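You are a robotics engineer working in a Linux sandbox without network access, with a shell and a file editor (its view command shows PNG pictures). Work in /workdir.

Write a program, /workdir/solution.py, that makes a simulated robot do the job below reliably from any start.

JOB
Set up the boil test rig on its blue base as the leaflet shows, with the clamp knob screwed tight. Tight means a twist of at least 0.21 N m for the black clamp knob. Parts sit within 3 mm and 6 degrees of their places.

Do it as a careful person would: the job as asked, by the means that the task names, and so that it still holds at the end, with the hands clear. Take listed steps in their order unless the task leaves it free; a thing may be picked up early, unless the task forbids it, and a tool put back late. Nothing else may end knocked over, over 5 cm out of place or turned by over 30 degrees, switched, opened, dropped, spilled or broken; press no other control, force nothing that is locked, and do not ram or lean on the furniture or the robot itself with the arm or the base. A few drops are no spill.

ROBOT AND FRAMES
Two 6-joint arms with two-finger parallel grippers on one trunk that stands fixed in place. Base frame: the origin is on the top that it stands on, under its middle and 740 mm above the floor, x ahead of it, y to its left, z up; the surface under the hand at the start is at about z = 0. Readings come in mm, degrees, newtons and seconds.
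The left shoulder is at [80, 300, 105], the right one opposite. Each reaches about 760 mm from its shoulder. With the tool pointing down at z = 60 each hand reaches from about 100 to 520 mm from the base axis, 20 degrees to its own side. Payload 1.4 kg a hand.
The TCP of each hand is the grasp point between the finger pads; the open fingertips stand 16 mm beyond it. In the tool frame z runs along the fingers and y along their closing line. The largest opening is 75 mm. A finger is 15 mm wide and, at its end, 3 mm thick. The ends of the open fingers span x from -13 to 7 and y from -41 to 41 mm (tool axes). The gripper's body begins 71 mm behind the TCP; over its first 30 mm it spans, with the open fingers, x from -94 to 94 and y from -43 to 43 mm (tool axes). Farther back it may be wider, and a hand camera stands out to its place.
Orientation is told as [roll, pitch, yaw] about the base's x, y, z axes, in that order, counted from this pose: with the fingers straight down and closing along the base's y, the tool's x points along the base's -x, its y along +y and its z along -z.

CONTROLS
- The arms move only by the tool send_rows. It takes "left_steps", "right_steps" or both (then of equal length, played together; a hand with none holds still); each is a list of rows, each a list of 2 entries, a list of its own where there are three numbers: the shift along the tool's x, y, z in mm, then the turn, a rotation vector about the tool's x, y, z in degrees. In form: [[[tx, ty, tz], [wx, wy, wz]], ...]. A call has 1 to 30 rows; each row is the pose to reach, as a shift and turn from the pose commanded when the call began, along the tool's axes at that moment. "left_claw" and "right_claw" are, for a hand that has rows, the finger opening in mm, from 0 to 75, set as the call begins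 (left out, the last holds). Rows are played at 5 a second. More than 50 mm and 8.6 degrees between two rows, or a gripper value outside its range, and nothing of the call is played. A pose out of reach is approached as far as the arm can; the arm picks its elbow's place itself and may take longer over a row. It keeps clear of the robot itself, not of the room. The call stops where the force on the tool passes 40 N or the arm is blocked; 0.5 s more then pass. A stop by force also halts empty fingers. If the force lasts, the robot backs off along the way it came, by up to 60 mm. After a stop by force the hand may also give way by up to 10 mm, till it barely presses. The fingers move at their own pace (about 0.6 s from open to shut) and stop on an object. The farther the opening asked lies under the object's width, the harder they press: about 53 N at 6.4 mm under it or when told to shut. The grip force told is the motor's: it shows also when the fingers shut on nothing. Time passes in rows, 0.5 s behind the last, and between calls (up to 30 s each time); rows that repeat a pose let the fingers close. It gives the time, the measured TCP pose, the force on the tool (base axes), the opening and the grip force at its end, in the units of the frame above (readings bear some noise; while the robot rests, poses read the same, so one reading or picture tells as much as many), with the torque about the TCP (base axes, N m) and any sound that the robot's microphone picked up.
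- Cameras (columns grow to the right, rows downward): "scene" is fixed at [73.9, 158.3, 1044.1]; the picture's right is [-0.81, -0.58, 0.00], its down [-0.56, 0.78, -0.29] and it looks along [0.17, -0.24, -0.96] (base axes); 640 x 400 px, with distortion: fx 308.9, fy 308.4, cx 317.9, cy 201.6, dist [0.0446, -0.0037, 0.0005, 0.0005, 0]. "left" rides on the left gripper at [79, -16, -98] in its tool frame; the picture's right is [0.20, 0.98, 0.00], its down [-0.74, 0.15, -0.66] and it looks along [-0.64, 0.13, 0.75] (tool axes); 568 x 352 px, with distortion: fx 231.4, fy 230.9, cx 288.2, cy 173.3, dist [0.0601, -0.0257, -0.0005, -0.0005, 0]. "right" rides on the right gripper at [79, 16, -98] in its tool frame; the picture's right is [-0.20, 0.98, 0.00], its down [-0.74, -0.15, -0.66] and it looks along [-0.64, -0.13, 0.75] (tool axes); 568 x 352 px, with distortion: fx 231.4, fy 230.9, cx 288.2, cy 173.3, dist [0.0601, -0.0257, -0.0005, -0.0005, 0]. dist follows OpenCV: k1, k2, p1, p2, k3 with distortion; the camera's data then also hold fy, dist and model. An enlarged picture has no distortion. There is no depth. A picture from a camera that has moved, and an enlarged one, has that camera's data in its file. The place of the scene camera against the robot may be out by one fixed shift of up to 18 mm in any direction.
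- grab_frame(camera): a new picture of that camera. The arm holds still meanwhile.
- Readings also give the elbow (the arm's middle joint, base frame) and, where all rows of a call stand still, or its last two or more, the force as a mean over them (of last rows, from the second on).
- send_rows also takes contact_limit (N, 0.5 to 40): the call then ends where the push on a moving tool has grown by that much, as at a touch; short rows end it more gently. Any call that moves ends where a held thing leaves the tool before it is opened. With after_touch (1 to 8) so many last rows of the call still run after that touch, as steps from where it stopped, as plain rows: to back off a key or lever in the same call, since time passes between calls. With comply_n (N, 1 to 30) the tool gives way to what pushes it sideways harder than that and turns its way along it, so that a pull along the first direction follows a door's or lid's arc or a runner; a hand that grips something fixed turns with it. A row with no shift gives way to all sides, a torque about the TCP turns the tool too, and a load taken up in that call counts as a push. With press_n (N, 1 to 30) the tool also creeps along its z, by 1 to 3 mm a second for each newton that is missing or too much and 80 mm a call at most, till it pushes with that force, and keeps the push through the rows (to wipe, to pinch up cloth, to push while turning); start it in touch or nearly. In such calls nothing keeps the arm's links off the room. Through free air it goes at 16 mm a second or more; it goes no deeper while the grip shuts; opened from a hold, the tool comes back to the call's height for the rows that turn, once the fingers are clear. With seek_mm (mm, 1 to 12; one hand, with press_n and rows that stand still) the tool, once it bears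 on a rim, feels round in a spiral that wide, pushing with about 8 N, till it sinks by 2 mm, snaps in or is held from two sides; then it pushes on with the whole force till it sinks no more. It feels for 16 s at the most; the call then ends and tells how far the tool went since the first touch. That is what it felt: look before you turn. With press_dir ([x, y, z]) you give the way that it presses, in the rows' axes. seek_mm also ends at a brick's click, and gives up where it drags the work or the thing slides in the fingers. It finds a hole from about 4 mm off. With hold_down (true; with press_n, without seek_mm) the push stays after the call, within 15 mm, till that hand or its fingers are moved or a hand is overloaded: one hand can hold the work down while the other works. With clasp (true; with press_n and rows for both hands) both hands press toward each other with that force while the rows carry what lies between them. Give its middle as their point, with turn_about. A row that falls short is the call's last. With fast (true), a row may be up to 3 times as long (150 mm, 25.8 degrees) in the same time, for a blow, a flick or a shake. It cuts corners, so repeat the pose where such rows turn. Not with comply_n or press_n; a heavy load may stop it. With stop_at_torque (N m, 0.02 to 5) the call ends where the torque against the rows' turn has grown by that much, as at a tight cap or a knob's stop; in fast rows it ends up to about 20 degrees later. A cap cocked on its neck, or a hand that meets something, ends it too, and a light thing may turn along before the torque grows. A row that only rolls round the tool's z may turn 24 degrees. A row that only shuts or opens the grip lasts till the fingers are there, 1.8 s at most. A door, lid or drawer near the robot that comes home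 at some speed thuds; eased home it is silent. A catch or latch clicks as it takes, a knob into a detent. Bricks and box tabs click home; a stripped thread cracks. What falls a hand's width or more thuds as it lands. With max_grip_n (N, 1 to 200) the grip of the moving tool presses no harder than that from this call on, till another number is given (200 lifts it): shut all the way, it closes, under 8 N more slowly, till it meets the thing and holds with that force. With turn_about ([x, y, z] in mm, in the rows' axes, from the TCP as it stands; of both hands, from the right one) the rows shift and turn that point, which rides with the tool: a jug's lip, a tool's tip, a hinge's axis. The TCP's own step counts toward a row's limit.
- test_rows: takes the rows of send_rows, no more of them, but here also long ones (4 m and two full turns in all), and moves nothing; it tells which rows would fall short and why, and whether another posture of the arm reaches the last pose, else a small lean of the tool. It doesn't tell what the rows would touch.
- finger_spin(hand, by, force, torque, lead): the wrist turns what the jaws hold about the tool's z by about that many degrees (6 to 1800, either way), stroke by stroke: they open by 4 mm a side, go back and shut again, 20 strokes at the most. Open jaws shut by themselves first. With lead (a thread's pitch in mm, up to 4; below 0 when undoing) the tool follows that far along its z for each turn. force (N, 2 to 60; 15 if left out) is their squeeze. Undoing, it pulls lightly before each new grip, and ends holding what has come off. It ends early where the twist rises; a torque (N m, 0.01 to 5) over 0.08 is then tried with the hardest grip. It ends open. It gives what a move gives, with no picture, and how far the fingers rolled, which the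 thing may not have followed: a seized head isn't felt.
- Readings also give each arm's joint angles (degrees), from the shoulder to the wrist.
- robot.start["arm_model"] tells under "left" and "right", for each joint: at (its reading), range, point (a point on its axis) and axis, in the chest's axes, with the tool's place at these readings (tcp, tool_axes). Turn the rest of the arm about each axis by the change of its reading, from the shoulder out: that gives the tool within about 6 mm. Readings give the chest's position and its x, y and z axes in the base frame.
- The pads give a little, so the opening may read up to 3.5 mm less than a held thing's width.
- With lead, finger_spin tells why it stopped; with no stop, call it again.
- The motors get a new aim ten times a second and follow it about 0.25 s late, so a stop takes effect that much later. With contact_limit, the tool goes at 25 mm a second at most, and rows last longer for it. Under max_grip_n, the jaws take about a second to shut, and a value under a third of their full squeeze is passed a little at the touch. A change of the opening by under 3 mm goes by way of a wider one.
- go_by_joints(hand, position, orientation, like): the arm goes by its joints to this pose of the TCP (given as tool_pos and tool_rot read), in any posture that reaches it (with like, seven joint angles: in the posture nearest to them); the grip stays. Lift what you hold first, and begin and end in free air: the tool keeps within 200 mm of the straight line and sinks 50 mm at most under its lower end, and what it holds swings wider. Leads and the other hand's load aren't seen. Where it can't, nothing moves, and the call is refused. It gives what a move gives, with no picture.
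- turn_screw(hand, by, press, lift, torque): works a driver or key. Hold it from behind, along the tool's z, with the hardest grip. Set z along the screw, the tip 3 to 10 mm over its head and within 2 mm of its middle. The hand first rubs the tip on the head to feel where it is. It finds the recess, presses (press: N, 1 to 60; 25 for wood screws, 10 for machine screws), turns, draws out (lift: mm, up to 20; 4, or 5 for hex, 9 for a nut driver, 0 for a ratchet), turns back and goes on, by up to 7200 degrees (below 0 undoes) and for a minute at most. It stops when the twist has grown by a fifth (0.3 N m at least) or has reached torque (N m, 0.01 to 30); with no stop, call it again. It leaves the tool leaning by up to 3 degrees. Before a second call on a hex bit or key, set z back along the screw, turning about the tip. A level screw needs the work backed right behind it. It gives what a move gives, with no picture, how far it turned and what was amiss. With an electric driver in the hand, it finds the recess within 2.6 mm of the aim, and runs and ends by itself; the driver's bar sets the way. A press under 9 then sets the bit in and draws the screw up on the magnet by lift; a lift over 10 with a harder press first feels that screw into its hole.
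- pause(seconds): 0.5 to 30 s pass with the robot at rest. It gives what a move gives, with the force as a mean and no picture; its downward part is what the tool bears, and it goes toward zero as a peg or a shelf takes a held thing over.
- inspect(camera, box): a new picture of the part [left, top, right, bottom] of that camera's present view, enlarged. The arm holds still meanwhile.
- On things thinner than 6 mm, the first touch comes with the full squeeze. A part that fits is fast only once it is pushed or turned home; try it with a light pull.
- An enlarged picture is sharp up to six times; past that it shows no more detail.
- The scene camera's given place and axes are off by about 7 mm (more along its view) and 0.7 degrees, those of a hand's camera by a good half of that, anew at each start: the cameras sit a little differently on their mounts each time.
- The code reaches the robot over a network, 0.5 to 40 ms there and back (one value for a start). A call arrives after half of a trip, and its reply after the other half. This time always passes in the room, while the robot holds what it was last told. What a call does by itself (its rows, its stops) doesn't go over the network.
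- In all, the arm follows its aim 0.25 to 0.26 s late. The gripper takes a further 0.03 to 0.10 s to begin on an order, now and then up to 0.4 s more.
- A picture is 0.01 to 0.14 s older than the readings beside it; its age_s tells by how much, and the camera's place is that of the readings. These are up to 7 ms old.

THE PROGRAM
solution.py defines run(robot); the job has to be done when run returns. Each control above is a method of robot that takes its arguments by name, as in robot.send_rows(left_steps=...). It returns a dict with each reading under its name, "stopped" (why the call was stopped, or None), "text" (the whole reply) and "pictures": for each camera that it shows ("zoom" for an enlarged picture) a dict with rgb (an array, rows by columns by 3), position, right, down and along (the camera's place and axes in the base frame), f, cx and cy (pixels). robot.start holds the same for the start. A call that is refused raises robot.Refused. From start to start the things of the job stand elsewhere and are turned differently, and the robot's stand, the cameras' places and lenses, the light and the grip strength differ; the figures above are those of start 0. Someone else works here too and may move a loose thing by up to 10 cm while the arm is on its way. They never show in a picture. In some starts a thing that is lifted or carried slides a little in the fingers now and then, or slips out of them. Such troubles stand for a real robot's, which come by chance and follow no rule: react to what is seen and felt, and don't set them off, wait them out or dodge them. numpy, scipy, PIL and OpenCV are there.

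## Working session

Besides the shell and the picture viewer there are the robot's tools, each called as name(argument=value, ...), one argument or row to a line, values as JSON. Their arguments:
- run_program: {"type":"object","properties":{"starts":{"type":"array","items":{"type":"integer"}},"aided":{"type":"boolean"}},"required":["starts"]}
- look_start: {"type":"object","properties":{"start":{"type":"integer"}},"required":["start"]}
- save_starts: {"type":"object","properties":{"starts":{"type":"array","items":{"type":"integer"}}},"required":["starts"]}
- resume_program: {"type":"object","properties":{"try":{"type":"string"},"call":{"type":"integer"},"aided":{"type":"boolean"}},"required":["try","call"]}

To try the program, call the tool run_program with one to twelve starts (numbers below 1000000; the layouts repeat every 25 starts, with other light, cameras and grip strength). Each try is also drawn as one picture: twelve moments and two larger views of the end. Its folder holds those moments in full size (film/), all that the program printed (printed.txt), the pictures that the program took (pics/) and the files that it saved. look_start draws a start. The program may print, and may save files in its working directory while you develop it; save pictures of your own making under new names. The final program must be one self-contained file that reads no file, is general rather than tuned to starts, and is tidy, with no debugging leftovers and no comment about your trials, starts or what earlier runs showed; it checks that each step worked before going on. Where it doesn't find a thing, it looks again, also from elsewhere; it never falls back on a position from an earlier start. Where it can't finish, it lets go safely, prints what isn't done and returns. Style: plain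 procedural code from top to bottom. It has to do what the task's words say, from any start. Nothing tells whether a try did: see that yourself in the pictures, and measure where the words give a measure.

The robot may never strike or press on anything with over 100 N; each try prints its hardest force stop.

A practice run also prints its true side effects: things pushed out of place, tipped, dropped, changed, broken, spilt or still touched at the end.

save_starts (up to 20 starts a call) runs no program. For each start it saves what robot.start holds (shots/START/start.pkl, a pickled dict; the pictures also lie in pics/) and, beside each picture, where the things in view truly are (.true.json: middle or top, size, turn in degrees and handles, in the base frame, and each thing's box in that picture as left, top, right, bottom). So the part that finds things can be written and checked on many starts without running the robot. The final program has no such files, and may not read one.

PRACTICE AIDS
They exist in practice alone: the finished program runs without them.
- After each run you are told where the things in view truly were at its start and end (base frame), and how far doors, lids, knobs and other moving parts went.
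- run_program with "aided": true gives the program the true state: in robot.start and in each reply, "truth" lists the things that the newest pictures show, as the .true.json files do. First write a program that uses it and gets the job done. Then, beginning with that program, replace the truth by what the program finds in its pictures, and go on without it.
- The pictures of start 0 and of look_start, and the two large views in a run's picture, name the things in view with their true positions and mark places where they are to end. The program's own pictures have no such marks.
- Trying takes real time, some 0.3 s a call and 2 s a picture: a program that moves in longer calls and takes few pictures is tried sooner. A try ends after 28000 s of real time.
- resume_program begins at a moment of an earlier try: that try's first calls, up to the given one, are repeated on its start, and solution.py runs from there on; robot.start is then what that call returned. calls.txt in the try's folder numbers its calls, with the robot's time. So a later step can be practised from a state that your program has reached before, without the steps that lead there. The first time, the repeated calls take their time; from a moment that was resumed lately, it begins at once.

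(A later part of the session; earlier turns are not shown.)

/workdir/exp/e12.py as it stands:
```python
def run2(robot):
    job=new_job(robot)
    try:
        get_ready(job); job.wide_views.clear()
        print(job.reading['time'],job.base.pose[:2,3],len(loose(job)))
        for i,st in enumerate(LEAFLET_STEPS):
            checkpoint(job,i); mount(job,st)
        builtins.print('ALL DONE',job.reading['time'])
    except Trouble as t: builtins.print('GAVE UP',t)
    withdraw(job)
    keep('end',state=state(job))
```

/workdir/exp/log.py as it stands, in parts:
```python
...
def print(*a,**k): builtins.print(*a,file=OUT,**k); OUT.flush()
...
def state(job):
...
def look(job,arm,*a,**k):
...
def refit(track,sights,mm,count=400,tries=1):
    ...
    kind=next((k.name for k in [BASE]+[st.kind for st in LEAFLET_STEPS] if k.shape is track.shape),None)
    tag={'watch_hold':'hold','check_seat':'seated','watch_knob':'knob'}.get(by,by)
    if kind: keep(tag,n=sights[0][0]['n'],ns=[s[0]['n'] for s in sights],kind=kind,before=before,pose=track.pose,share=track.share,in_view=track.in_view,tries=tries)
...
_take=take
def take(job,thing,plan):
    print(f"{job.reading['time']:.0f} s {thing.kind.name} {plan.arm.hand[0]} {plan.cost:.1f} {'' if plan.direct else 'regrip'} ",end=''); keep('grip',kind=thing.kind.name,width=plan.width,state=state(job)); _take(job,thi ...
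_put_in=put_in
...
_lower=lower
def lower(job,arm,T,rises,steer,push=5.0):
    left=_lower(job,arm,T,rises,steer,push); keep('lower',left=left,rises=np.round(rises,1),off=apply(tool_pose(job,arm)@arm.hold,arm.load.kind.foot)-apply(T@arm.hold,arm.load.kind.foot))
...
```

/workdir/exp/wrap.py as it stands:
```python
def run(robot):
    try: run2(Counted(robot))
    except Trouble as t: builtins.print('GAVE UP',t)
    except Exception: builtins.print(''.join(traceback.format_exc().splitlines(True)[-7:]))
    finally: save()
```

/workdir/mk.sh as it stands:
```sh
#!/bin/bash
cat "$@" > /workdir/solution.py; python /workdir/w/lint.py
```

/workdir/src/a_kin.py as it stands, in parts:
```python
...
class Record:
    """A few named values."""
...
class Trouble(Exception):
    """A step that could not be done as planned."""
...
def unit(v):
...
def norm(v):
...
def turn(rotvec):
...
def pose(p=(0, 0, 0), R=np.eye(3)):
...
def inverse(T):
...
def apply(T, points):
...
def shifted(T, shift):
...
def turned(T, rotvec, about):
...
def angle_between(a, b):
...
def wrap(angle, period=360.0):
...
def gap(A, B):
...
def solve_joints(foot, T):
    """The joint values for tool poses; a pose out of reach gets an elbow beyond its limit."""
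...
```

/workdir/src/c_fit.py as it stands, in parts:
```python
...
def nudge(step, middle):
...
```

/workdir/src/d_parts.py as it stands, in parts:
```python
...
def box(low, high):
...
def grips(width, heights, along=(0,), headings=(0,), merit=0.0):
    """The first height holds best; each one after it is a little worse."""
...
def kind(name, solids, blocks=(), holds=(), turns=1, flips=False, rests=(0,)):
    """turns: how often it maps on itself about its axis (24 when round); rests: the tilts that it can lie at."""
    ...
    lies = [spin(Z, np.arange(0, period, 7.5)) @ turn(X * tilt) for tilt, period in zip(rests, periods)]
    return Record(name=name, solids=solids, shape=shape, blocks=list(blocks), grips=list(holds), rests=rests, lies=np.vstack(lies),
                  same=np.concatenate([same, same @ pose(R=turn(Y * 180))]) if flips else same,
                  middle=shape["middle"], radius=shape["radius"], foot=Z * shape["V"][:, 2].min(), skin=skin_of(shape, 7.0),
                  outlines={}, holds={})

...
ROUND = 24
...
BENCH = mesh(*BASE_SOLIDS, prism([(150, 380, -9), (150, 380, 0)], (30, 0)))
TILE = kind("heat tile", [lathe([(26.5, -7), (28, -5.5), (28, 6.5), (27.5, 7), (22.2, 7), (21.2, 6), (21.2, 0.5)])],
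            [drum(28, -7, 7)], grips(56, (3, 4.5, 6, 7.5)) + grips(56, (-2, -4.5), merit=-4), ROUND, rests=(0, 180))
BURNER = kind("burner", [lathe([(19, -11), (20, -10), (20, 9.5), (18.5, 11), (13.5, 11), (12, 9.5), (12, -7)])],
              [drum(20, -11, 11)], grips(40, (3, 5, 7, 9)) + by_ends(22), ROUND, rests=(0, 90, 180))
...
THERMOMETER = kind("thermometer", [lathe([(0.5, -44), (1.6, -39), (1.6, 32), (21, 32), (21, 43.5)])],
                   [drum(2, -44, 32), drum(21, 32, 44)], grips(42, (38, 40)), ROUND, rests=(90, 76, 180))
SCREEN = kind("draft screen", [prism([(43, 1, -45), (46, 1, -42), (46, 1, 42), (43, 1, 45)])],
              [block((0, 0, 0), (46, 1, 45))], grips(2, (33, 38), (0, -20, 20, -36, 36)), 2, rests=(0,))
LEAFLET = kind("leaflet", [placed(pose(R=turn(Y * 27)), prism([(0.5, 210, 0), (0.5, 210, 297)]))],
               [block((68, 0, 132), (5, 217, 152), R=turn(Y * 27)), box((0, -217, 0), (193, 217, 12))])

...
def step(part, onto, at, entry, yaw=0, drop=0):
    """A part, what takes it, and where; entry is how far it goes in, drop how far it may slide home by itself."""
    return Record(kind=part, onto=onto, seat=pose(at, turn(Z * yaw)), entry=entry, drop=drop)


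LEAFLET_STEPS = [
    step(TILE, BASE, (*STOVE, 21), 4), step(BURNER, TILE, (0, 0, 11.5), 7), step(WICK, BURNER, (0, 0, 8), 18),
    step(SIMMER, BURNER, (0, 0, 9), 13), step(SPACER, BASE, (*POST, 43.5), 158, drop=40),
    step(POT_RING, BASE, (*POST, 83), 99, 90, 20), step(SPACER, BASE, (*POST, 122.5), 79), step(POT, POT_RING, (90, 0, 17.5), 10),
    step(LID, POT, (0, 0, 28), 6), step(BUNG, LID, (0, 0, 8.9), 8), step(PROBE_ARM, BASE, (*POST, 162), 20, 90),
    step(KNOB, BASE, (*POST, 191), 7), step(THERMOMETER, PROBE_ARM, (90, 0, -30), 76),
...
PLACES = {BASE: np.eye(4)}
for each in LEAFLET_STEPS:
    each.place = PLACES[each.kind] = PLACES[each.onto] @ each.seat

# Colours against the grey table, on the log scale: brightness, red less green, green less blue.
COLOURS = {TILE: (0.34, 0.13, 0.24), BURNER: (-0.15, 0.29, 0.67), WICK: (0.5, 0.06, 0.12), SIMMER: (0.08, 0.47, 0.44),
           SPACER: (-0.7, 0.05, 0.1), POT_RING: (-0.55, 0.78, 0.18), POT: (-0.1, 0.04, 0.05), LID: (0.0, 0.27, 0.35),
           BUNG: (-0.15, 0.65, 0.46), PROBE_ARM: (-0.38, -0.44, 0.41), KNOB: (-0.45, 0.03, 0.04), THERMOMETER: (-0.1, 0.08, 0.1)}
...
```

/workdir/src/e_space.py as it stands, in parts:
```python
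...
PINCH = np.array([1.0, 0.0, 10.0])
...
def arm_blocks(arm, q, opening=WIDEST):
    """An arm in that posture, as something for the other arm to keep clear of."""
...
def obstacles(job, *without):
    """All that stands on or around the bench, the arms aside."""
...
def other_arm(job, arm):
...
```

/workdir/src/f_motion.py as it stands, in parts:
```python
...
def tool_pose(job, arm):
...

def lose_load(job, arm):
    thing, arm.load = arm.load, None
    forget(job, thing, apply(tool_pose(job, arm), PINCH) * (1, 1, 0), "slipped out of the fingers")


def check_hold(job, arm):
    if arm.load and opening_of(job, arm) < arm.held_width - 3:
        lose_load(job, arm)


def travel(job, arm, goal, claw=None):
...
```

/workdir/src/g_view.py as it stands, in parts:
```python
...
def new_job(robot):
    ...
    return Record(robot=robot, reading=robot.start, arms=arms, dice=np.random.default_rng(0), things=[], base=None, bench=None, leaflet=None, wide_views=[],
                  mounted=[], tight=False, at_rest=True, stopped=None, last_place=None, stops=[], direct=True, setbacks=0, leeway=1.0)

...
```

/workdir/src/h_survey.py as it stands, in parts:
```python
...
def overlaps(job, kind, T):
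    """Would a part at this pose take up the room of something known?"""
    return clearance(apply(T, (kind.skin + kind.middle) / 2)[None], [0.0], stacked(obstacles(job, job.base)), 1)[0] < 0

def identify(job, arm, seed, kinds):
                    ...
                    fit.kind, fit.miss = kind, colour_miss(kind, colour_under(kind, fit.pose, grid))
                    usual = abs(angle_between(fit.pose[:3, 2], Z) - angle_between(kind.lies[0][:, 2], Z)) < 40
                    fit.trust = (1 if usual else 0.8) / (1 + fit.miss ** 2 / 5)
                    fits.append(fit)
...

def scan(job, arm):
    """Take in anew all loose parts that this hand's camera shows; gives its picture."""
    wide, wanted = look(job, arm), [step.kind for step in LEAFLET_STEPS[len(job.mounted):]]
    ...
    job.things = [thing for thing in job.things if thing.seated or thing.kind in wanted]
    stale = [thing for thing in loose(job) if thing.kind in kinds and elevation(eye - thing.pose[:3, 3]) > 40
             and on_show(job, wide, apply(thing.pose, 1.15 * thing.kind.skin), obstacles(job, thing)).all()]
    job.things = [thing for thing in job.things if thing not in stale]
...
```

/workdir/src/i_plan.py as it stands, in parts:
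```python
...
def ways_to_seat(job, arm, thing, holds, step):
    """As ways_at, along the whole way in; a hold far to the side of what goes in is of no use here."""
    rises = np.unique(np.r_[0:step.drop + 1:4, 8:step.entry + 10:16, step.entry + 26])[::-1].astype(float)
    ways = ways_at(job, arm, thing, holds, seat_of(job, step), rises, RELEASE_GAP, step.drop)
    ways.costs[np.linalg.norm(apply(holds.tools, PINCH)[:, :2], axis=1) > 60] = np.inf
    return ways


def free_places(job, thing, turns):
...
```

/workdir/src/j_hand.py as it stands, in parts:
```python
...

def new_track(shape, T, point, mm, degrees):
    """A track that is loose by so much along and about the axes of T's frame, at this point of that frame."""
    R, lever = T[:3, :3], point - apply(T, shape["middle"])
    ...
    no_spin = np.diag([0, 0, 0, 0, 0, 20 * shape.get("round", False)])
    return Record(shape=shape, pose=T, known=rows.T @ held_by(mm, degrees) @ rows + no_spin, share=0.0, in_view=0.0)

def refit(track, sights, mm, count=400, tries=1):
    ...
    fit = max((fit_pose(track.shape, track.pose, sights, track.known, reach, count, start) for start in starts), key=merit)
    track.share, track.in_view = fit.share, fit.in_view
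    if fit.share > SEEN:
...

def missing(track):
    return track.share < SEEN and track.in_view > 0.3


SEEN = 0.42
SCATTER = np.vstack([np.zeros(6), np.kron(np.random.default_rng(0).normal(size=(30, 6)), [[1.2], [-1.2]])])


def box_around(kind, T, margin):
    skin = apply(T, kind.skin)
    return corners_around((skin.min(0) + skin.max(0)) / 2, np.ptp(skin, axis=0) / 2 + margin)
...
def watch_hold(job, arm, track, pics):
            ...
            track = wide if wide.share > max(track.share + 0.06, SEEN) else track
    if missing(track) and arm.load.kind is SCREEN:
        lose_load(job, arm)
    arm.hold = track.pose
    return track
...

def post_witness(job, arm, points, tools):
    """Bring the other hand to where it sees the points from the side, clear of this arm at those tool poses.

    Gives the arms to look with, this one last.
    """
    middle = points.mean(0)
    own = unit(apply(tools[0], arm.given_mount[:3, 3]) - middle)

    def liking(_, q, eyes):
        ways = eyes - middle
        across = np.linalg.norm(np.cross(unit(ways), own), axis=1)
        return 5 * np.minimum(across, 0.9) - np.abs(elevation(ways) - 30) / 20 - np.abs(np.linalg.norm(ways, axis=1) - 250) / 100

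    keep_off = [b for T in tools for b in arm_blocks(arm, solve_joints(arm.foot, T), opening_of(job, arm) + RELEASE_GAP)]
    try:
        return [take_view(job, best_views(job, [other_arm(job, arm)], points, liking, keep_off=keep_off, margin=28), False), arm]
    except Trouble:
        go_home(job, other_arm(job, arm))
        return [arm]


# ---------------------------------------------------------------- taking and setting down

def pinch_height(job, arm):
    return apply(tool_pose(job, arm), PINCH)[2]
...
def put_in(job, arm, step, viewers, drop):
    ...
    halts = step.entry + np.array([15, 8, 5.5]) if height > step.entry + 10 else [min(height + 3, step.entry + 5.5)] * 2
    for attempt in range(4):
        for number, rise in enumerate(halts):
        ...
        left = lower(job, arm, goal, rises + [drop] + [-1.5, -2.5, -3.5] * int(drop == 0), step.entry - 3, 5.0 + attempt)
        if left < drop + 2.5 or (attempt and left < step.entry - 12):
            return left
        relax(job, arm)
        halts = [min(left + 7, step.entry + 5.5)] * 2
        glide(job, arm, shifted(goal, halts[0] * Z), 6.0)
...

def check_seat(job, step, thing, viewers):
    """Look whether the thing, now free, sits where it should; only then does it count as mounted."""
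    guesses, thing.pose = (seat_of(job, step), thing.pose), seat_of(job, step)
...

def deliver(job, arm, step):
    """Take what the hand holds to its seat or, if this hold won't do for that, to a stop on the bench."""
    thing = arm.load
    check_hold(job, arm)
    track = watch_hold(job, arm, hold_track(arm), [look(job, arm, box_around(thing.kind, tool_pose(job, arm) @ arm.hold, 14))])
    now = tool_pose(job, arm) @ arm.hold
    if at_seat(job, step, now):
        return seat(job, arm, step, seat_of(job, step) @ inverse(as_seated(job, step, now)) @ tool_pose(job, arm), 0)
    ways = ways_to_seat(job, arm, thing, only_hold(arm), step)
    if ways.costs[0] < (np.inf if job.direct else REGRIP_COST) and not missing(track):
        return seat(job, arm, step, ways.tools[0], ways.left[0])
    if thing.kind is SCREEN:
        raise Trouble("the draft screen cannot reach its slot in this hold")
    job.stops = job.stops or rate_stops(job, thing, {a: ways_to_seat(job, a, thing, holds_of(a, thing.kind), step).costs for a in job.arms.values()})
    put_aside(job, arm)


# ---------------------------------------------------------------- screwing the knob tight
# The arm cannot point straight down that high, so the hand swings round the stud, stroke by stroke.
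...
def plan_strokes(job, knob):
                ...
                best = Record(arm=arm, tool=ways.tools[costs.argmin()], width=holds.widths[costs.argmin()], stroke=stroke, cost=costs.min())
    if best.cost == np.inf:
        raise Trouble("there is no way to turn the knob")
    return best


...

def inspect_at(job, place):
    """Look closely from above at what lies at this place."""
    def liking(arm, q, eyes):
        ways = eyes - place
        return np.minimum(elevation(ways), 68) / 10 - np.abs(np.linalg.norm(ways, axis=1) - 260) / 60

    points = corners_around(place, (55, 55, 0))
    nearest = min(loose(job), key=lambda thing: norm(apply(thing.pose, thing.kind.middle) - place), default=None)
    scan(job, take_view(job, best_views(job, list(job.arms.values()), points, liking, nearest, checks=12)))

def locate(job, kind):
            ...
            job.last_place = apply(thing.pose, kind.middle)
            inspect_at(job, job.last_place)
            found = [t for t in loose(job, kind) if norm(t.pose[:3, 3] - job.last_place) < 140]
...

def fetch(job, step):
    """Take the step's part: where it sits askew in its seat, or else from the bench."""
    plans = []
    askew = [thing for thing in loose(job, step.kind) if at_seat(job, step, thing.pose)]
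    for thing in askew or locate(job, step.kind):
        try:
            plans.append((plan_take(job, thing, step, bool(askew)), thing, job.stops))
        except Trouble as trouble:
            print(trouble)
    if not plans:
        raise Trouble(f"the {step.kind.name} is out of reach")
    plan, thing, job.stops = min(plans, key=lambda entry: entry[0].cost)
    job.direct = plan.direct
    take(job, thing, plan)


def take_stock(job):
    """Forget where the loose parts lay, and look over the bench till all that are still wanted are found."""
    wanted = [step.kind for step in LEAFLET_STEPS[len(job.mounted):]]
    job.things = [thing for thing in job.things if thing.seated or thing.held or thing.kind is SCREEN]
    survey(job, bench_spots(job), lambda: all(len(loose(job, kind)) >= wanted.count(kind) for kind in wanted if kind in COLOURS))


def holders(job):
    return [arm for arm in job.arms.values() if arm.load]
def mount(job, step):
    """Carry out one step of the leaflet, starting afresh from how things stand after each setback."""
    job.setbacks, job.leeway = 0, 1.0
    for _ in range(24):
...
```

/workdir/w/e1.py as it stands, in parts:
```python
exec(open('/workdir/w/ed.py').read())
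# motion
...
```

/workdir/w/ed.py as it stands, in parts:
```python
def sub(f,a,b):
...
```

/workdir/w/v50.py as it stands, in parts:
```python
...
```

```bash
cd /workdir/w; cat > ed1.py <<'EOF'
exec(open('/workdir/w/ed.py').read())
sub('d','''    return Record(name=name, solids=solids''','''    core = np.vstack([np.zeros((0, 3))] + [apply(P, 0.6 * half * np.vstack([np.eye(3), -np.eye(3)])) for P, half, _ in blocks])
    return Record(name=name, solids=solids''')
sub('d','''                  outlines={}, holds={})''','''                  core=core, outlines={}, holds={})''')
sub('h','apply(T, (kind.skin + kind.middle) / 2)[None]','apply(T, kind.core)[None]')
sub('d','[(26.5, -7), (28, -5.5), (28, 6.5), (27.5, 7), (22.2, 7), (21.2, 6), (21.2, 0.5)]','[(26.5, -7), (28, -5.4), (28, 7), (21.9, 7), (20.9, 0.5)]')
sub('d','[(19, -11), (20, -10), (20, 9.5), (18.5, 11), (13.5, 11), (12, 9.5), (12, -7)]','[(19, -11), (20, -10), (20, 9.1), (19, 11), (13.05, 11), (11.8, 9), (11.8, -8)]')
EOF
python ed1.py; cd ..; ./mk.sh src/[a-j]_*.py exp/log.py exp/wrap.py exp/e12.py; cd w; head -c 1500 show.py; python v50.py; time python v54.py
```

```text
exec(open('dev.py').read())
def dump(L,a,b,plays=True):
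    for i in range(a,min(b,len(L))):
        e=L[i]; t=e['tag']
        if t=='play' and plays:
            h=e['hand']; r=e['reading']; print(i,'%.1f'%r['time'],'/'.join(e['by'][:2]),h[0],len(e['aims']),'p',np.round(apply(e['tool'],PINCH),1),'F',r[h+'_wrist_force'],'w',r[h+'_grip_width'],r[h+'_grip_force'],(r['stopped'] or '')[:50],' '.join(x for x in e['text'].split('\n') if x.startswith('heard')))
        elif t not in('play','pic'):
            d={k:(np.round(v,2) if isinstance(v,(float,np.floating)) else v) for k,v in e.items() if k not in('state','tag','pose','before','rig','goal','force','stopped')}
            if 'before' in e: d['moved']=nudge_of(inverse(e['before'])@e['pose'],np.zeros(3))
            print(i,t,' '.join(f'{k}={v}' for k,v in d.items()))
def pics(L,idx,cols=3,scale=1,extra=True):
    ims=[]
    for i in idx:
        e=L[i]; p=L[e['n']] if 'n' in e else e; pic=unpack(p); items=[]; back=inverse(pic['pose'])
        if e['tag']=='hold': items=[(K[e['kind']].shape,back@p['state']['arms'][pic['hand']]['tool']@e['pose'])]
        elif e['tag']=='rig':
            D=e['pose']@inverse(p['state']['things'][0][1]); items=[(K[n].shape,back@D@T) for n,T,h,sd in p['state']['things'] if sd and n!='leaflet']
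        elif 'kind' in e: items=[(K[e['kind']].shape,back@e['pose'])]
        elif extra: items=[(K[n].shape,back@T) for n,T,h,sd in p['state']['things'] if not h and n!='leaflet']
        ims.append(overlapot ring [0. 0. 1.] [ 395.5 -494.5   21.6] [0.01 0.   1.  ] ev 226 share 0.79 view 0.53 miss 0.5
pot ring [ 0.28 -0.    0.96] [ 388.9 -486.1   27.9] [ 0.04 -0.    1.  ] ev 153 share 0.66 view 0.56 miss 0.5
pot ring [ 0.14 -0.    0.99] [ 457.4 -349.5   21.7] [ 0.01 -0.    1.  ] ev 97 share 0.57 view 0.56 miss 0.2
pot ring [0. 0. 1.] [ 476.4 -528.6   22. ] [0.01 0.01 1.  ] ev 30 share 0.46 view 0.69 miss 0.4
pot ring [ 0.14 -0.    0.99] [ 382.7 -420.    42.2] [0.22 0.06 0.97] ev -1 share 0.42 view 0.69 miss 0.9
pot ring [0. 0. 1.] [ 552.4 -459.3   36.6] [-0.21  0.06  0.98] ev 148 share 0.72 view 0.42 miss 0.6
elev 68.1420473250999 477.6458975174247 419.2
[(38, np.False_), (32, np.True_), (-84, np.False_), (96, np.False_), (-12, np.False_), (167, np.False_)]
pot ring [-0.   -0.14  0.99] [ 395.4 -495.5   22. ] [0.01 0.01 1.  ] ev 221 share 0.74 view 0.57 miss 0.5
pot ring [ 0.28 -0.    0.96] [ 383.5 -458.    51.7] [0.29 0.03 0.96] ev -16 share 0.40 view 0.67 miss 0.5
pot ring [ 0.28 -0.    0.96] [ 460.8 -350.6   26.1] [ 0.08 -0.02  1.  ] ev 18 share 0.44 view 0.73 miss 0.5
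pot ring [ 0.14 -0.    0.99] [ 408.3 -508.6   27.5] [0.05 0.03 1.  ] ev 115 share 0.58 view 0.60 miss 0.5
pot ring [-0.   -0.42  0.91] [ 395.  -495.8   20.5] [-0.07 -0.15  0.99] ev 137 share 0.61 view 0.58 miss 0.6
pot ring [ 0.14 -0.    0.99] [ 548.3 -478.4   18.2] [0.02 0.   1.  ] ev 16 share 0.44 view 0.70 miss 0.6
elev 80.72943372572551 392.24697792442555 404.2
[(38, np.False_), (12, np.True_), (-86, np.False_), (50, np.False_), (38, np.False_), (155, np.False_)]
heat tile shares [0.54 0.58 0.59 0.61 0.62 0.63 0.63 0.63 0.64 0.64 0.64 0.65] later [0.03 0.53 0.56 0.57 0.59 0.59]
    flips [(-0.09, 0.6, 75.0, 58.0), (-0.12, 0.61, 66.0, 48.0), (-0.12, 0.53, 58.0, 49.0), (-0.13, 0.52, 91.0, 49.0), (-0.14, 0.58, 53.0, 52.0)]
burner shares [0.01 0.04 0.54 0.58 0.58 0.59 0.59 0.6  0.61 0.61 0.63 0.64] later [0.49 0.57 0.58 0.59 0.59 0.6 ]
    flips [(0.05, 0.67, 69.0, 84.0), (0.03, 0.72, 59.0, 62.0), (0.01, 0.76, 72.0, 50.0), (0.01, 0.76, 60.0, 48.0), (0.0, 0.74, 51.0, 49.0)]
wick shares [0.33 0.63 0.66 0.67 0.69 0.7  0.7  0.71 0.73 0.74 0.75 0.75] later [0.   0.49 0.62 0.64 0.66 0.67]
    flips []
simmer ring shares [0.01 0.6  0.65 0.74 0.78 0.79 0.79 0.8  0.8  0.8  0.81 0.82] later [0.43 0.64 0.74 0.75 0.76 0.78]
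    flips [(0.24, 2.04, 73.0, 27.0), (0.06, 1.53, 73.0, 46.0), (-0.21, 0.5, 70.0, 43.0), (-0.23, 0.4, 58.0, 39.0), (-0.28, 0.37, 73.0, 53.0)]
spacer shares [0.7  0.73 0.75 0.75 0.76 0.77 0.78 0.79 0.79 0.79 0.79 0.8 ] later [0.57 0.6  0.63 0.64 0.66 0.68]
    flips []
pot ring shares [0.01 0.17 0.43 0.46 0.48 0.56 0.59 0.62 0.62 0.63 0.63 0.63] later [0.41 0.42 0.44 0.47 0.48 0.51]
    flips [(0.01, 0.76, 52.0, 68.0), (-0.05, 0.91, 72.0, 47.0), (-0.05, 0.66, 71.0, 82.0), (-0.06, 0.87, 58.0, 41.0), (-0.06, 0.77, 68.0, 42.0)]
pot shares [0.22 0.59 0.61 0.64 0.64 0.64 0.65 0.65 0.67 0.68 0.69 0.7 ] later [0.56 0.59 0.6  0.63 0.63 0.64]
    flips [(0.03, 0.88, 51.0, 51.0), (0.02, 0.93, 70.0, 51.0), (0.02, 0.91, 58.0, 49.0), (0.01, 0.91, 65.0, 50.0), (0.01, 0.88, 69.0, 49.0)]
lid shares [0.64 0.64 0.64 0.68 0.69 0.69 0.69 0.7  0.71 0.72 0.73 0.73] later [0.6  0.65 0.66 0.66 0.66 0.68]
    flips [(-0.24, 0.14, 59.0, 36.0), (-0.25, 0.19, 68.0, 42.0), (-0.26, 0.1, 69.0, 48.0), (-0.26, -0.39, 61.0, 47.0), (-0.27, 0.06, 55.0, 58.0)]
bung shares [0.36 0.73 0.79 0.85 0.87 0.87 0.87 0.88 0.89 0.89 0.89 0.9 ] later [0.03 0.72 0.76 0.78 0.84 0.84]
    flips [(-0.31, 0.32, 91.0, 28.0), (-0.33, -0.25, 91.0, 47.0), (-0.37, 0.17, 75.0, 51.0), (-0.38, 0.27, 64.0, 52.0), (-0.38, 0.16, 74.0, 47.0)]
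probe arm shares [0.64 0.67 0.67 0.68 0.69 0.7  0.7  0.72 0.73 0.73 0.74 0.75] later [0.61 0.61 0.63 0.67 0.67 0.68]
    flips [(-0.02, 0.95, 60.0, 64.0), (-0.04, 0.86, 75.0, 84.0), (-0.04, 0.83, 57.0, 30.0), (-0.05, 0.82, 64.0, 44.0), (-0.05, 0.77, 57.0, 28.0)]
knob shares [0.36 0.58 0.59 0.6  0.6  0.61 0.62 0.63 0.63 0.63 0.64 0.64] later [0.25 0.51 0.56 0.59 0.6  0.6 ]
    flips [(-0.22, -2.05, 55.0, 47.0), (-0.23, -1.37, 61.0, 53.0), (-0.25, -0.99, 59.0, 73.0), (-0.25, -1.34, 64.0, 50.0), (-0.27, -0.9, 71.0, 40.0)]
thermometer shares [0.35 0.6  0.61 0.62 0.66 0.67 0.67 0.67 0.68 0.69 0.7  0.71] later [0.59 0.64 0.64 0.64 0.64 0.65]
    flips [(-0.06, 0.42, 74.0, 73.0), (-0.08, 0.35, 71.0, 63.0), (-0.1, 0.3, 60.0, 74.0), (-0.23, 0.19, 57.0, 82.0), (-0.26, 0.1, 64.0, 85.0)]
draft screen shares [0.54 0.6  0.64 0.64 0.65 0.66 0.66 0.67 0.67 0.68 0.69 0.69] later [0.19 0.33 0.64 0.65 0.65 0.67]
    flips []
real	1m15.002s
user	1m12.068s
sys	0m0.599s
```

```bash
cd /workdir/w; cat > v58.py <<'EOF'
exec(open('show.py').read().split("\nif __name__")[0])
R={}; H={}
for d in sorted(glob.glob('../runs/03[245]_*')):
    run,s=int(d.split('/')[-1][:3]),int(d.split('start')[-1]); L=load(run,s); kind=None
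    for i,e in enumerate(L):
        if e['tag']=='grip': kind=e['kind']
        if e['tag']=='lower' and 'rises' in e and len(e['rises']) and list(e['rises'])!=[20,9,5,2,-1,-3,-5] and s!=73: R.setdefault(kind,[]).append((round(norm(e['off'][:2]),1),round(e['left']),s))
        if e['tag']=='said' and 'left the tool' in e['text']:
            nx=[x for x in L[i:i+6] if x['tag']=='play'][:2]
            print(run,s,kind,e['time'],[x['reading'][x['hand']+'_grip_width'] for x in nx],[x['by'][:3] for x in nx][:1])
        if e['tag']=='hold' and run>32 and not (i+1<len(L) and L[i+1]['tag']=='hold') and len(e['ns'])==2 and s not in(73,):
            j=i
            while L[j-1]['tag']=='hold': j-=1
            H.setdefault(e['kind'],[]).append((round(max(x['share'] for x in L[j:i+1]),2),round(e['in_view'],1),s))
for k,v in R.items(): print(k,[tuple(float(y) for y in x) for x in sorted(v)[-4:]])
for k,v in H.items(): print('hold',k,[tuple(float(y) for y in x) for x in sorted(v)[:4]])
EOF
python v58.py
```

```text
32 27 probe arm 1208.5 [0.0, 0.0] [['travel', 'seat', 'deliver']]
34 65 burner 293.4 [0.0, 0.0] [['follow', 'glide', 'lift']]
34 65 pot ring 627.9 [0.1, 10.2] [['travel', 'set_down', 'put_aside']]
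35 51 burner 253.7 [0.0, 0.0] [['travel', 'go_home', 'take_view']]
35 70 draft screen 1708.5 [0.1, 0.1] [['follow', 'glide', 'lift']]
35 75 spacer 547.7 [0.1, 0.1] [['follow', 'glide', 'lift']]
heat tile [(1.2, -1.0, 74.0), (1.3, -1.0, 71.0), (1.4, 0.0, 61.0), (1.4, 0.0, 64.0)]
burner [(1.5, -1.0, 59.0), (1.5, 0.0, 58.0), (1.5, 0.0, 64.0), (2.1, 1.0, 69.0)]
wick [(2.0, -1.0, 68.0), (2.4, 2.0, 52.0), (2.5, 3.0, 52.0), (2.6, -1.0, 60.0)]
simmer ring [(1.4, -2.0, 62.0), (1.5, -1.0, 57.0), (1.6, -1.0, 55.0), (1.8, -1.0, 63.0)]
spacer [(2.9, 148.0, 74.0), (3.1, 71.0, 61.0), (3.3, 1.0, 72.0), (4.1, 149.0, 74.0)]
pot ring [(2.8, -1.0, 66.0), (2.8, 0.0, 91.0), (3.1, 1.0, 64.0), (3.2, 0.0, 75.0)]
pot [(1.5, -1.0, 64.0), (1.7, -1.0, 75.0), (2.1, 1.0, 62.0), (2.2, -1.0, 59.0)]
lid [(1.6, -2.0, 69.0), (1.9, -1.0, 70.0), (1.9, 1.0, 74.0), (2.3, 0.0, 71.0)]
bung [(1.6, 0.0, 91.0), (1.8, -1.0, 64.0), (2.0, -1.0, 61.0), (4.2, 0.0, 61.0)]
probe arm [(1.4, 0.0, 74.0), (1.5, 0.0, 65.0), (2.0, 0.0, 51.0), (2.7, 0.0, 61.0)]
knob [(1.6, -1.0, 91.0), (1.7, -1.0, 60.0), (1.7, 4.0, 59.0), (2.2, 3.0, 59.0)]
thermometer [(3.6, 74.0, 52.0), (6.2, 0.0, 71.0), (6.5, 72.0, 52.0), (10.4, 38.0, 52.0)]
draft screen [(2.7, 0.0, 62.0), (2.8, -1.0, 62.0), (2.9, 0.0, 63.0), (3.2, 1.0, 69.0)]
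hold heat tile [(0.6, 0.9, 75.0), (0.6, 0.9, 75.0), (0.61, 0.9, 63.0), (0.61, 0.9, 63.0)]
hold burner [(0.56, 0.9, 55.0), (0.57, 0.9, 55.0), (0.57, 0.9, 55.0), (0.58, 0.9, 69.0)]
hold wick [(0.58, 0.7, 52.0), (0.59, 0.8, 51.0), (0.6, 0.8, 52.0), (0.62, 0.8, 52.0)]
hold simmer ring [(0.71, 0.9, 50.0), (0.72, 0.9, 50.0), (0.73, 0.9, 50.0), (0.73, 0.9, 58.0)]
hold spacer [(0.63, 0.9, 52.0), (0.65, 0.9, 52.0), (0.66, 0.9, 69.0), (0.67, 0.9, 72.0)]
hold pot ring [(0.44, 1.0, 75.0), (0.45, 1.0, 75.0), (0.46, 0.9, 74.0), (0.48, 1.0, 58.0)]
hold pot [(0.69, 0.8, 91.0), (0.7, 0.8, 91.0), (0.71, 0.9, 75.0), (0.71, 0.9, 75.0)]
hold lid [(0.57, 0.9, 64.0), (0.58, 0.9, 64.0), (0.62, 0.9, 55.0), (0.62, 0.9, 55.0)]
hold bung [(0.62, 0.8, 58.0), (0.64, 0.8, 58.0), (0.64, 0.8, 58.0), (0.65, 0.9, 91.0)]
hold probe arm [(0.59, 0.9, 75.0), (0.6, 0.9, 64.0), (0.62, 1.0, 63.0), (0.63, 0.9, 64.0)]
hold knob [(0.49, 0.9, 59.0), (0.5, 0.9, 59.0), (0.51, 0.9, 59.0), (0.52, 0.9, 59.0)]
hold thermometer [(0.57, 0.5, 71.0), (0.57, 0.9, 52.0), (0.57, 0.9, 52.0), (0.58, 0.5, 71.0)]
hold draft screen [(0.34, 0.6, 70.0), (0.58, 0.9, 71.0), (0.67, 0.9, 75.0), (0.7, 0.9, 58.0)]
```

```bash
cd /workdir/w; cat > ed2.py <<'EOF'
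exec(open('/workdir/w/ed.py').read())
# tracks
sub('j','+ no_spin, share=0.0, in_view=0.0)','+ no_spin, share=0.0, in_view=0.0, evidence=0.0)')
sub('j','track.share, track.in_view = fit.share, fit.in_view','track.share, track.in_view, track.evidence = fit.share, fit.in_view, fit.evidence')
sub('j','''def missing(track):
    return track.share < SEEN and track.in_view > 0.3
''','''def missing(track, least=SEEN):
    return track.share < least and track.in_view > 0.3
''')
sub('j','''

SEEN = 0.42
SCATTER = np.vstack([np.zeros(6), np.kron(np.random.default_rng(0).normal(size=(30, 6)), [[1.2], [-1.2]])])
''','')
sub('j','''
def new_track(''','''
SEEN = 0.42
SCATTER = np.vstack([np.zeros(6), np.kron(np.random.default_rng(0).normal(size=(30, 6)), [[1.2], [-1.2]])])


def new_track(''')
sub('j','''    if missing(track) and arm.load.kind is SCREEN:
        lose_load(job, arm)
''','')
sub('f','''def lose_load(job, arm):
    thing, arm.load = arm.load, None
    forget(job, thing, apply(tool_pose(job, arm), PINCH) * (1, 1, 0), "slipped out of the fingers")


def check_hold(job, arm):
    if arm.load and opening_of(job, arm) < arm.held_width - 3:
        lose_load(job, arm)
''','''def check_hold(job, arm):
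    if arm.load and (opening_of(job, arm) < max(arm.held_width - 3, 0.3) or "left the tool" in str(job.stopped)):
        thing, arm.load = arm.load, None
        forget(job, thing, apply(tool_pose(job, arm), PINCH) * (1, 1, 0), "slipped out of the fingers")
''')
# witness
cut('j','def post_witness','# ---------------------------------------------------------------- taking and setting','''def post_witness(job, arm, points, tools):
    """Bring the other hand to where it sees the points from the side, clear of this arm at those tool poses.

    A second try at a step is watched from another side than the last. Gives the arms to look with, this one last.
    """
    middle, other = points.mean(0), other_arm(job, arm)
    own = unit(apply(tools[0], arm.given_mount[:3, 3]) - middle)

    def liking(_, q, eyes):
        ways = eyes - middle
        across, anew = (np.linalg.norm(np.cross(unit(ways), way), axis=1) for way in (own, job.watched_from))
        return 5 * np.minimum(across, 0.9) + 4 * anew - np.abs(elevation(ways) - 30) / 20 - np.abs(np.linalg.norm(ways, axis=1) - 250) / 100

    keep_off = [b for T in tools for b in arm_blocks(arm, solve_joints(arm.foot, T), opening_of(job, arm) + RELEASE_GAP)]
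    try:
        take_view(job, best_views(job, [other], points, liking, keep_off=keep_off, margin=28), False)
    except Trouble:
        go_home(job, other)
        return [arm]
    job.watched_from = unit(apply(tool_pose(job, other), other.given_mount[:3, 3]) - middle)
    return [other, arm]


''')
cut('j','def take(job','def lower(','''def first_sight(job, arm, thing):
    """A track of the thing from close by; it is sought more widely where it matches poorly, and is also tried upside down."""
    kind, T, middle = thing.kind, thing.pose, apply(thing.pose, thing.kind.middle)
    sights = sights_of(job, [look(job, arm, box_around(kind, T, 12))], thing)
    tilt = 1.0 if abs(wrap(angle_between(T[:3, 2], Z), 90)) < 3 and len(leanings(job, middle, kind.radius)) == 1 else 5.0
    track = new_track(kind.shape, T, middle, (4, 4, 2), (tilt, tilt, 1.5 if kind is SCREEN and not job.setbacks else 6))
    refit(track, sights, 3, tries=17)
    if track.share < 0.56:
        wide = new_track(kind.shape, T, middle, (7, 7, 3), (5, 5, 12))
        refit(wide, sights, 4, tries=41)
        track = wide if wide.share > track.share + 0.08 else track
    if 180 in kind.rests:
        turned_over = new_track(kind.shape, track.pose @ nudge(np.r_[0, 0, 0, 180 * X], kind.middle), middle, (3, 3, 2), (2, 2, 3))
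        refit(turned_over, sights, 3, tries=5)
        track = turned_over if turned_over.evidence > 1.25 * track.evidence and turned_over.share > track.share else track
    if missing(track, max(0.52 - 0.025 * job.setbacks, SEEN)):
        forget(job, thing, middle, "is not where it was")
    return track


def take(job, thing, plan):
    """Come down on the thing, following it in the pictures, and lift it as far as planned; not if it lies otherwise than was thought."""
    arm, kind, up = plan.arm, thing.kind, upward(plan.tool)
    tool_on_part, clear = inverse(thing.pose) @ plan.tool, over(thing, thing.pose, plan.tool)
    go_home(job, other_arm(job, arm))
    travel(job, arm, solve_joints(arm.foot, clear), plan.width + TAKE_GAP)
    track = first_sight(job, arm, thing)
    try:
        for rise in (28, 17, 11):
            if rise < 28:
                refit(track, sights_of(job, [look(job, arm, box_around(kind, thing.pose, 12))], thing), 3, tries=3)
            if missing(track, 0.3):
                forget(job, thing, apply(thing.pose, kind.middle), "is not where it was")
            thing.pose = track.pose
            if max(np.divide(gap(thing.pose @ tool_on_part, plan.tool), (10, 10))) > 1:
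                return False
            glide(job, arm, shifted(thing.pose @ tool_on_part, rise * up), 10.0)
        for rise in (7.5, 4.5, 2, 0):
            glide(job, arm, shifted(thing.pose @ tool_on_part, rise * up))
        if max(np.divide(gap(tool_pose(job, arm), thing.pose @ tool_on_part), (4, 3))) > 1:
            raise Trouble(f"the fingers could not get round the {kind.name}")
        set_claw(job, arm, 0)
        if opening_of(job, arm) < max(plan.width - 4.5, 0.3) or opening_of(job, arm) > plan.width + 2.5:
            set_claw(job, arm, plan.width + TAKE_GAP)
            raise Trouble(f"the fingers missed the {kind.name}")
        arm.load, arm.hold, arm.held_width, thing.held = thing, inverse(tool_pose(job, arm)) @ thing.pose, opening_of(job, arm), True
        arm.hold[1, 3] -= (arm.hold @ np.append(apply(tool_on_part, PINCH), 1))[1]
        arm.grip_width = plan.width
    finally:
        if not (arm.load and plan.in_place):
            lift(job, arm, clear)
    check_hold(job, arm)
    pic = look(job, arm, box_around(kind, tool_pose(job, arm) @ arm.hold, 14))
    arm.tries_left = 0 if missing(watch_hold(job, arm, hold_track(arm), [pic])) else 3
    return True


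''')
sub('j','for attempt in range(4):','for attempt in range(3):')
sub('j','''        if left < drop + 2.5 or (attempt and left < step.entry - 12):
            return left
        relax(job, arm)
''','''        astray = norm((apply(tool_pose(job, arm) @ arm.hold, step.kind.foot) - apply(goal @ arm.hold, step.kind.foot))[:2]) > 5
        if left < drop + 2.5 or (attempt and left < step.entry - 12 and not astray):
            return left
        relax(job, arm)
        if astray:
            break
''')
sub('j','''        check_seat(job, step, thing, viewers)
''','''        check_seat(job, step.upright, thing, viewers)
''')
cut('j','def deliver(','# ---------------------------------------------------------------- screwing','''def deliver(job, arm, step):
    """Take what the hand holds to its seat or, if this hold won't do for that, to a stop on the bench."""
    check_hold(job, arm)
    thing, now = arm.load, tool_pose(job, arm) @ arm.hold
    if at_seat(job, step, now):
        return seat(job, arm, step, seat_of(job, step) @ inverse(as_seated(job, step, now)) @ tool_pose(job, arm), 0)
    options = [(ways_to_seat(job, arm, thing, only_hold(arm), way_in), way_in) for way_in in [step, *step.slanted]]
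    ways, way_in = min(options, key=lambda option: option[0].costs[0] + option[1].cost)
    if ways.costs[0] < (np.inf if job.direct else REGRIP_COST) and (arm.tries_left or thing.kind is SCREEN):
        arm.tries_left -= 1
        return seat(job, arm, way_in, ways.tools[0], ways.left[0])
    if thing.kind is SCREEN:
        raise Trouble("the draft screen cannot reach its slot in this hold")
    job.stops = job.stops or rate_stops(job, thing, {a: ways_to_seat(job, a, thing, holds_of(a, thing.kind), step).costs for a in job.arms.values()})
    put_aside(job, arm)


''')
sub('j','''    """Look closely from above at what lies at this place."""''','''    """Look closely at the thing, steeply, but not so steeply that its top could pass for its bottom."""
    place = apply(thing.pose, thing.kind.middle)
''')
sub('j','def inspect_at(job, place):','def inspect_thing(job, thing):')
sub('j','return np.minimum(elevation(ways), 68) / 10 - np.abs(np.linalg.norm(ways, axis=1) - 260) / 60','return -np.abs(elevation(ways) - 63) / 10 - np.abs(np.linalg.norm(ways, axis=1) - 260) / 60')
sub('j','''    nearest = min(loose(job), key=lambda thing: norm(apply(thing.pose, thing.kind.middle) - place), default=None)
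    scan(job, take_view(job, best_views(job, list(job.arms.values()), points, liking, nearest, checks=12)))''','''    scan(job, take_view(job, best_views(job, list(job.arms.values()), points, liking, thing, checks=12)), thing)''')
sub('j','inspect_at(job, job.last_place)','inspect_thing(job, thing)')
sub('h','def scan(job, arm):\n    """Take in anew all loose parts that this hand\'s camera shows; gives its picture."""','def scan(job, arm, doubted=None):\n    """Take in anew all loose parts that this hand\'s camera shows, and the doubted one in any case; gives its picture."""')
sub('h','''    stale = [thing for thing in loose(job) if thing.kind in kinds and elevation(eye - thing.pose[:3, 3]) > 40
             and on_show(job, wide, apply(thing.pose, 1.15 * thing.kind.skin), obstacles(job, thing)).all()]''','''    stale = [thing for thing in loose(job) if thing is doubted or (
        thing.kind in kinds and elevation(eye - thing.pose[:3, 3]) > 40
        and on_show(job, wide, apply(thing.pose, 1.15 * thing.kind.skin), obstacles(job, thing)).all())]''')
sub('h','''                    usual = abs(angle_between(fit.pose[:3, 2], Z) - angle_between(kind.lies[0][:, 2], Z)) < 40
                    fit.trust = (1 if usual else 0.8) / (1 + fit.miss ** 2 / 5)''','''                    tipped = abs(angle_between(fit.pose[:3, 2], Z) - angle_between(kind.lies[0][:, 2], Z))
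                    fit.trust = (1, 0.8, 0.7)[round(tipped / 90)] / (1 + fit.miss ** 2 / 5)''')
cut('j','def fetch(','def holders(','''def fetch(job, step):
    """Take the step's part: where it sits askew in its seat, or else from the bench."""
    askew = [thing for thing in loose(job, step.kind) if at_seat(job, step, thing.pose)]
    found = askew or locate(job, step.kind)
    for _ in range(3):
        plans = [(plan_take(job, thing, step, bool(askew)), thing) for thing in found]
        plan, thing = min(plans, key=lambda entry: entry[0].cost)
        if plan.cost == np.inf:
            raise Trouble(f"there is no way to take the {step.kind.name}")
        job.stops, job.direct = plan.stops, plan.direct
        if take(job, thing, plan):
            return
    raise Trouble(f"the {step.kind.name} does not lie as it seemed")


def take_stock(job):
    """Forget where the loose parts lay, and look over the bench till all that are wanted are found; after setbacks, over all of it."""
    wanted = [step.kind for step in LEAFLET_STEPS[len(job.mounted):] if step.kind in COLOURS]
    job.things = [thing for thing in job.things if thing.seated or thing.held or thing.kind is SCREEN]
    survey(job, bench_spots(job), lambda: not job.setbacks and all(len(loose(job, kind)) >= wanted.count(kind) for kind in wanted))


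''')
sub('i','''    if best.cost == np.inf:
        raise Trouble(f"there is no way to take the {thing.kind.name}")
    return best
''','''    best.stops = job.stops
    return best
''')
sub('j','job.setbacks, job.leeway = 0, 1.0','job.setbacks, job.leeway, job.watched_from = 0, 1.0, np.zeros(3)')
sub('g','direct=True, setbacks=0, leeway=1.0)','direct=True, setbacks=0, leeway=1.0,\n                  watched_from=np.zeros(3))')
sub('d','(5, 217, 152)','(5, 212, 152)')
sub('d','box((0, -217, 0), (193, 217, 12))','box((0, -212, 0), (193, 212, 12))')
sub('i','''    """As ways_at, along the whole way in; a hold far to the side of what goes in is of no use here."""''','''    """As ways_at, along the whole way in.

    A hold far to the side of what goes in is of no use here, and one that hides the thermometer's tip from the camera is poor.
    """''')
sub('i','''> 60] = np.inf
    return ways''','''> 60] = np.inf
    if step.kind is THERMOMETER:
        ways.costs += 6 * blocked(THERMOMETER.foot, apply(holds.tools, arm.given_mount[:3, 3]), THERMOMETER.blocks[1:])
    return ways''')
sub('d','grips(42, (38, 40)), ROUND','grips(42, (38, 40)) + grips(42, (35, 33.5), merit=-4), ROUND')
sub('d','''grips(2, (33, 38), (0, -20, 20, -36, 36)), 2, rests=(0,))''','''
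              grips(2, (33, 38)) + grips(2, (33, 38), (-20, 20), merit=-0.7) + grips(2, (33, 38), (-36, 36), merit=-2), 2)''')
sub('d','(46, 1, 45))], \n','(46, 1, 45))],\n')
sub('d','''    return Record(kind=part, onto=onto, seat=pose(at, turn(Z * yaw)), entry=entry, drop=drop)
''','''    return Record(kind=part, onto=onto, seat=pose(at, turn(Z * yaw)), entry=entry, drop=drop, cost=0.0)


def slanted(upright, angle):
    """A screen's step with the screen tipped in its own plane; let go with its lower corner in the slot, it swings home."""
    side = np.sign(angle)
    tipped = shifted(turned(np.eye(4), Y * angle, (43 * side, 0, -45)), -side * np.interp(abs(angle), (8, 29), (0.8, 6.1)) * X)
    return Record(**{**vars(upright), "seat": upright.seat @ tipped, "place": upright.place @ tipped, "cost": 3 + abs(angle) / 3})
''')
sub('d','''    each.place = PLACES[each.kind] = PLACES[each.onto] @ each.seat
''','''    each.place = PLACES[each.kind] = PLACES[each.onto] @ each.seat
    each.upright = each
    each.slanted = [slanted(each, side * angle) for angle in (8, 15, 22, 29) for side in (1, -1) if each.kind is SCREEN]
''')
sub('/workdir/exp/log.py','state=state(job)); _take(job,thing,plan)','state=state(job)); ok=_take(job,thing,plan); ok or print("  ! lies otherwise"); return ok')
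sub('/workdir/exp/log.py',"{'watch_hold':'hold',","{'first_sight':'take','watch_hold':'hold',")
EOF
python ed2.py; cd ..; ./mk.sh src/[a-j]_*.py exp/log.py exp/wrap.py exp/e12.py; grep -n "class Record" -A8 src/a_kin.py; grep -n "^def turned" -A5 src/a_kin.py; grep -n "^def shifted" -A6 src/a_kin.py; cd w; python v51.py; cat v29.py | cut -c1-250
```

```text
9:class Record:
10-    """A few named values."""
11-
12-    def __init__(self, **values):
13-        self.__dict__.update(values)
14-
15-
16-class Trouble(Exception):
17-    """A step that could not be done as planned."""
71:def turned(T, rotvec, about):
72-    R = turn(rotvec)
73-    return pose(about - R @ about, R) @ T
74-
75-
76-def angle_between(a, b):
67:def shifted(T, shift):
68-    return pose(T[..., :3, 3] + shift, T[..., :3, :3])
69-
70-
71-def turned(T, rotvec, about):
72-    R = turn(rotvec)
73-    return pose(about - R @ about, R) @ T
leaflet [202.38 -24.77  -9.  ] -0.05284105799321647 bench [ 315.86 -121.15    9.  ]
[('draft screen', [427.0, 54.0, 54.0], np.float64(1.0)), ('draft screen', [427.0, 179.0, 54.0], np.float64(1.0)), ('probe arm', [48.0, -410.0, 12.0], np.float64(1.0)), ('lid', [560.0, 139.0, 8.0], np.float64(1.0)), ('pot', [513.0, 96.0, 34.0], np.float64(-0.3)), ('thermometer', [187.0, -324.0, 29.0], np.float64(0.0)), ('knob', [164.0, -167.0, 11.0], np.float64(1.0)), ('pot', [123.0, 161.0, 25.0], np.float64(1.0)), ('bung', [475.0, -376.0, 17.0], np.float64(1.0))]
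None [inf, inf]; leaflet [10.3, inf]; draft screen [inf, inf]; draft screen [0.3, inf]; lid [inf, inf]; heat tile [inf, inf]; burner [inf, inf]; wick [inf, inf]; simmer ring [inf, inf]; 
None [0.4, 0.1]; 
leaflet [199.24  -1.1   -9.  ] -0.03201659326070417 bench [315.31 -17.82   9.  ]
[('draft screen', [426.0, 157.0, 54.0], np.float64(1.0)), ('draft screen', [426.0, 282.0, 54.0], np.float64(1.0)), ('lid', [178.0, 333.0, 13.0], np.float64(1.0)), ('probe arm', [380.0, -449.0, 13.0], np.float64(1.0)), ('spacer', [549.0, -252.0, 11.0], np.float64(0.0)), ('thermometer', [176.0, -313.0, 19.0], np.float64(0.1)), ('pot', [360.0, 410.0, 27.0], np.float64(1.0)), ('bung', [379.0, -207.0, 17.0], np.float64(1.0)), ('knob', [442.0, -278.0, 19.0], np.float64(1.0))]
None [inf, 15.1]; leaflet [inf, 0.0]; probe arm [inf, 15.1]; spacer [inf, 15.1]; bung [inf, 15.1]; knob [inf, 15.1]; 
exec(open('dev.py').read())
XS=pickle.load(open('errs.pkl','rb'))
def base_of(s):
    for k in range(s%25,30,25):
      for f in glob.glob(f'/workdir/shots/{k}/pics/000_*.true.json'):
        for t in json.load(open(f))['things']:
            if t['name']=='blue rig base': return pose((*t['centre'][:2],9))
    for k in range(s%25,30,25):
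      for f in glob.glob(f'/workdir/shots/{k}/pics/000_*.true.json'):
        for t in json.load(open(f))['things']:
            if t['name']=='boil test rig board': return pose((t['centre'][0]-30,t['centre'][1],9))
    c=min((t['centre'] for t in truth(s) if t['kind']=='draft screen'),key=lambda c:c[1]); return pose((c[0]-111,c[1]-175,9))
LEAF={s:(T[1,3]-base_of(s)[1,3]) for s,T in pickle.load(open('leaf.pkl','rb')).items()}
def layout(s):
    job=new_job(Fake(s)); B=base_of(s); job.base=new_thing(job,BASE,B); job.bench=B; job.leaflet=new_thing(job,LEAFLET,B@pose((205,LEAF.get(s,-30),-9)))
    for i,a in enumerate(job.arms.values()): a.error=XS[(2*s+i)%6]
    park_arms(job) if 'park_arms' in globals() else 0
    for t in truth(s):
        k=K[t['kind']]
        if k is SCREEN: continue
        R=turn(Z*t['yaw'])@turn(X*(0 if t['tilt']<45 else t['tilt']))
        T=settled(job,k,pose(t['centre']-R@k.middle,R),t['centre']+1e5*Z); new_thing(job,k,T)
    for T in HOLDERS: new_thing(job,SCREEN,B@T)
    return job
def safe(job,t,st):
    if len(loose(job,st.kind))<2: return 0
    try: return plan_take(job,t,st,False).cost
    except Trouble: return 99
def lean_of(T): return math.degrees(math.atan2(-T[2,0],-T[2,2]))
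if __name__=='__main__':
  for s in map(int,sys.argv[1:]):
    job=layout(s); out=[]
    for st in LEAFLET_STEPS:
        th=loose(job,st.kind); t0=time.time()
        if not th: th=[new_thing(job,st.kind,pose((200,0,50)))]; out.append(st.kind.name[:5]+' ?')
        else:
          try:
            th.sort(key=lambda t:safe(job,t,st)); p=plan_take(job,th[0],st,False); G=inverse(th[0].pose)@p.tool
            w=ways_to_seat(job,p.arm,th[0],Record(tools=G[None],widths=np.array([p.width])),st)
            out.append('%s %s%.0f/%.0f'%(st.kind.name[:5],p.arm.hand[0],lean_of(p.tool),p.cost)+('v%d'%w.left[0] if w.left[0] and p.direct else '')+(' V(%.0fs)'%(time.time()-t0) if not p.direct else ''))
          except Trouble as e: out.append(st.kind.name[:5]+' NONE(%.0fs)'%(time.time()-t0))
        th[0].pose=seat_of(job,st); th[0].seated=True; job.mounted.append(th[0])
    print(s,job.base.pose[:2,3].astype(int),'|'.join(out),flush=True)
```

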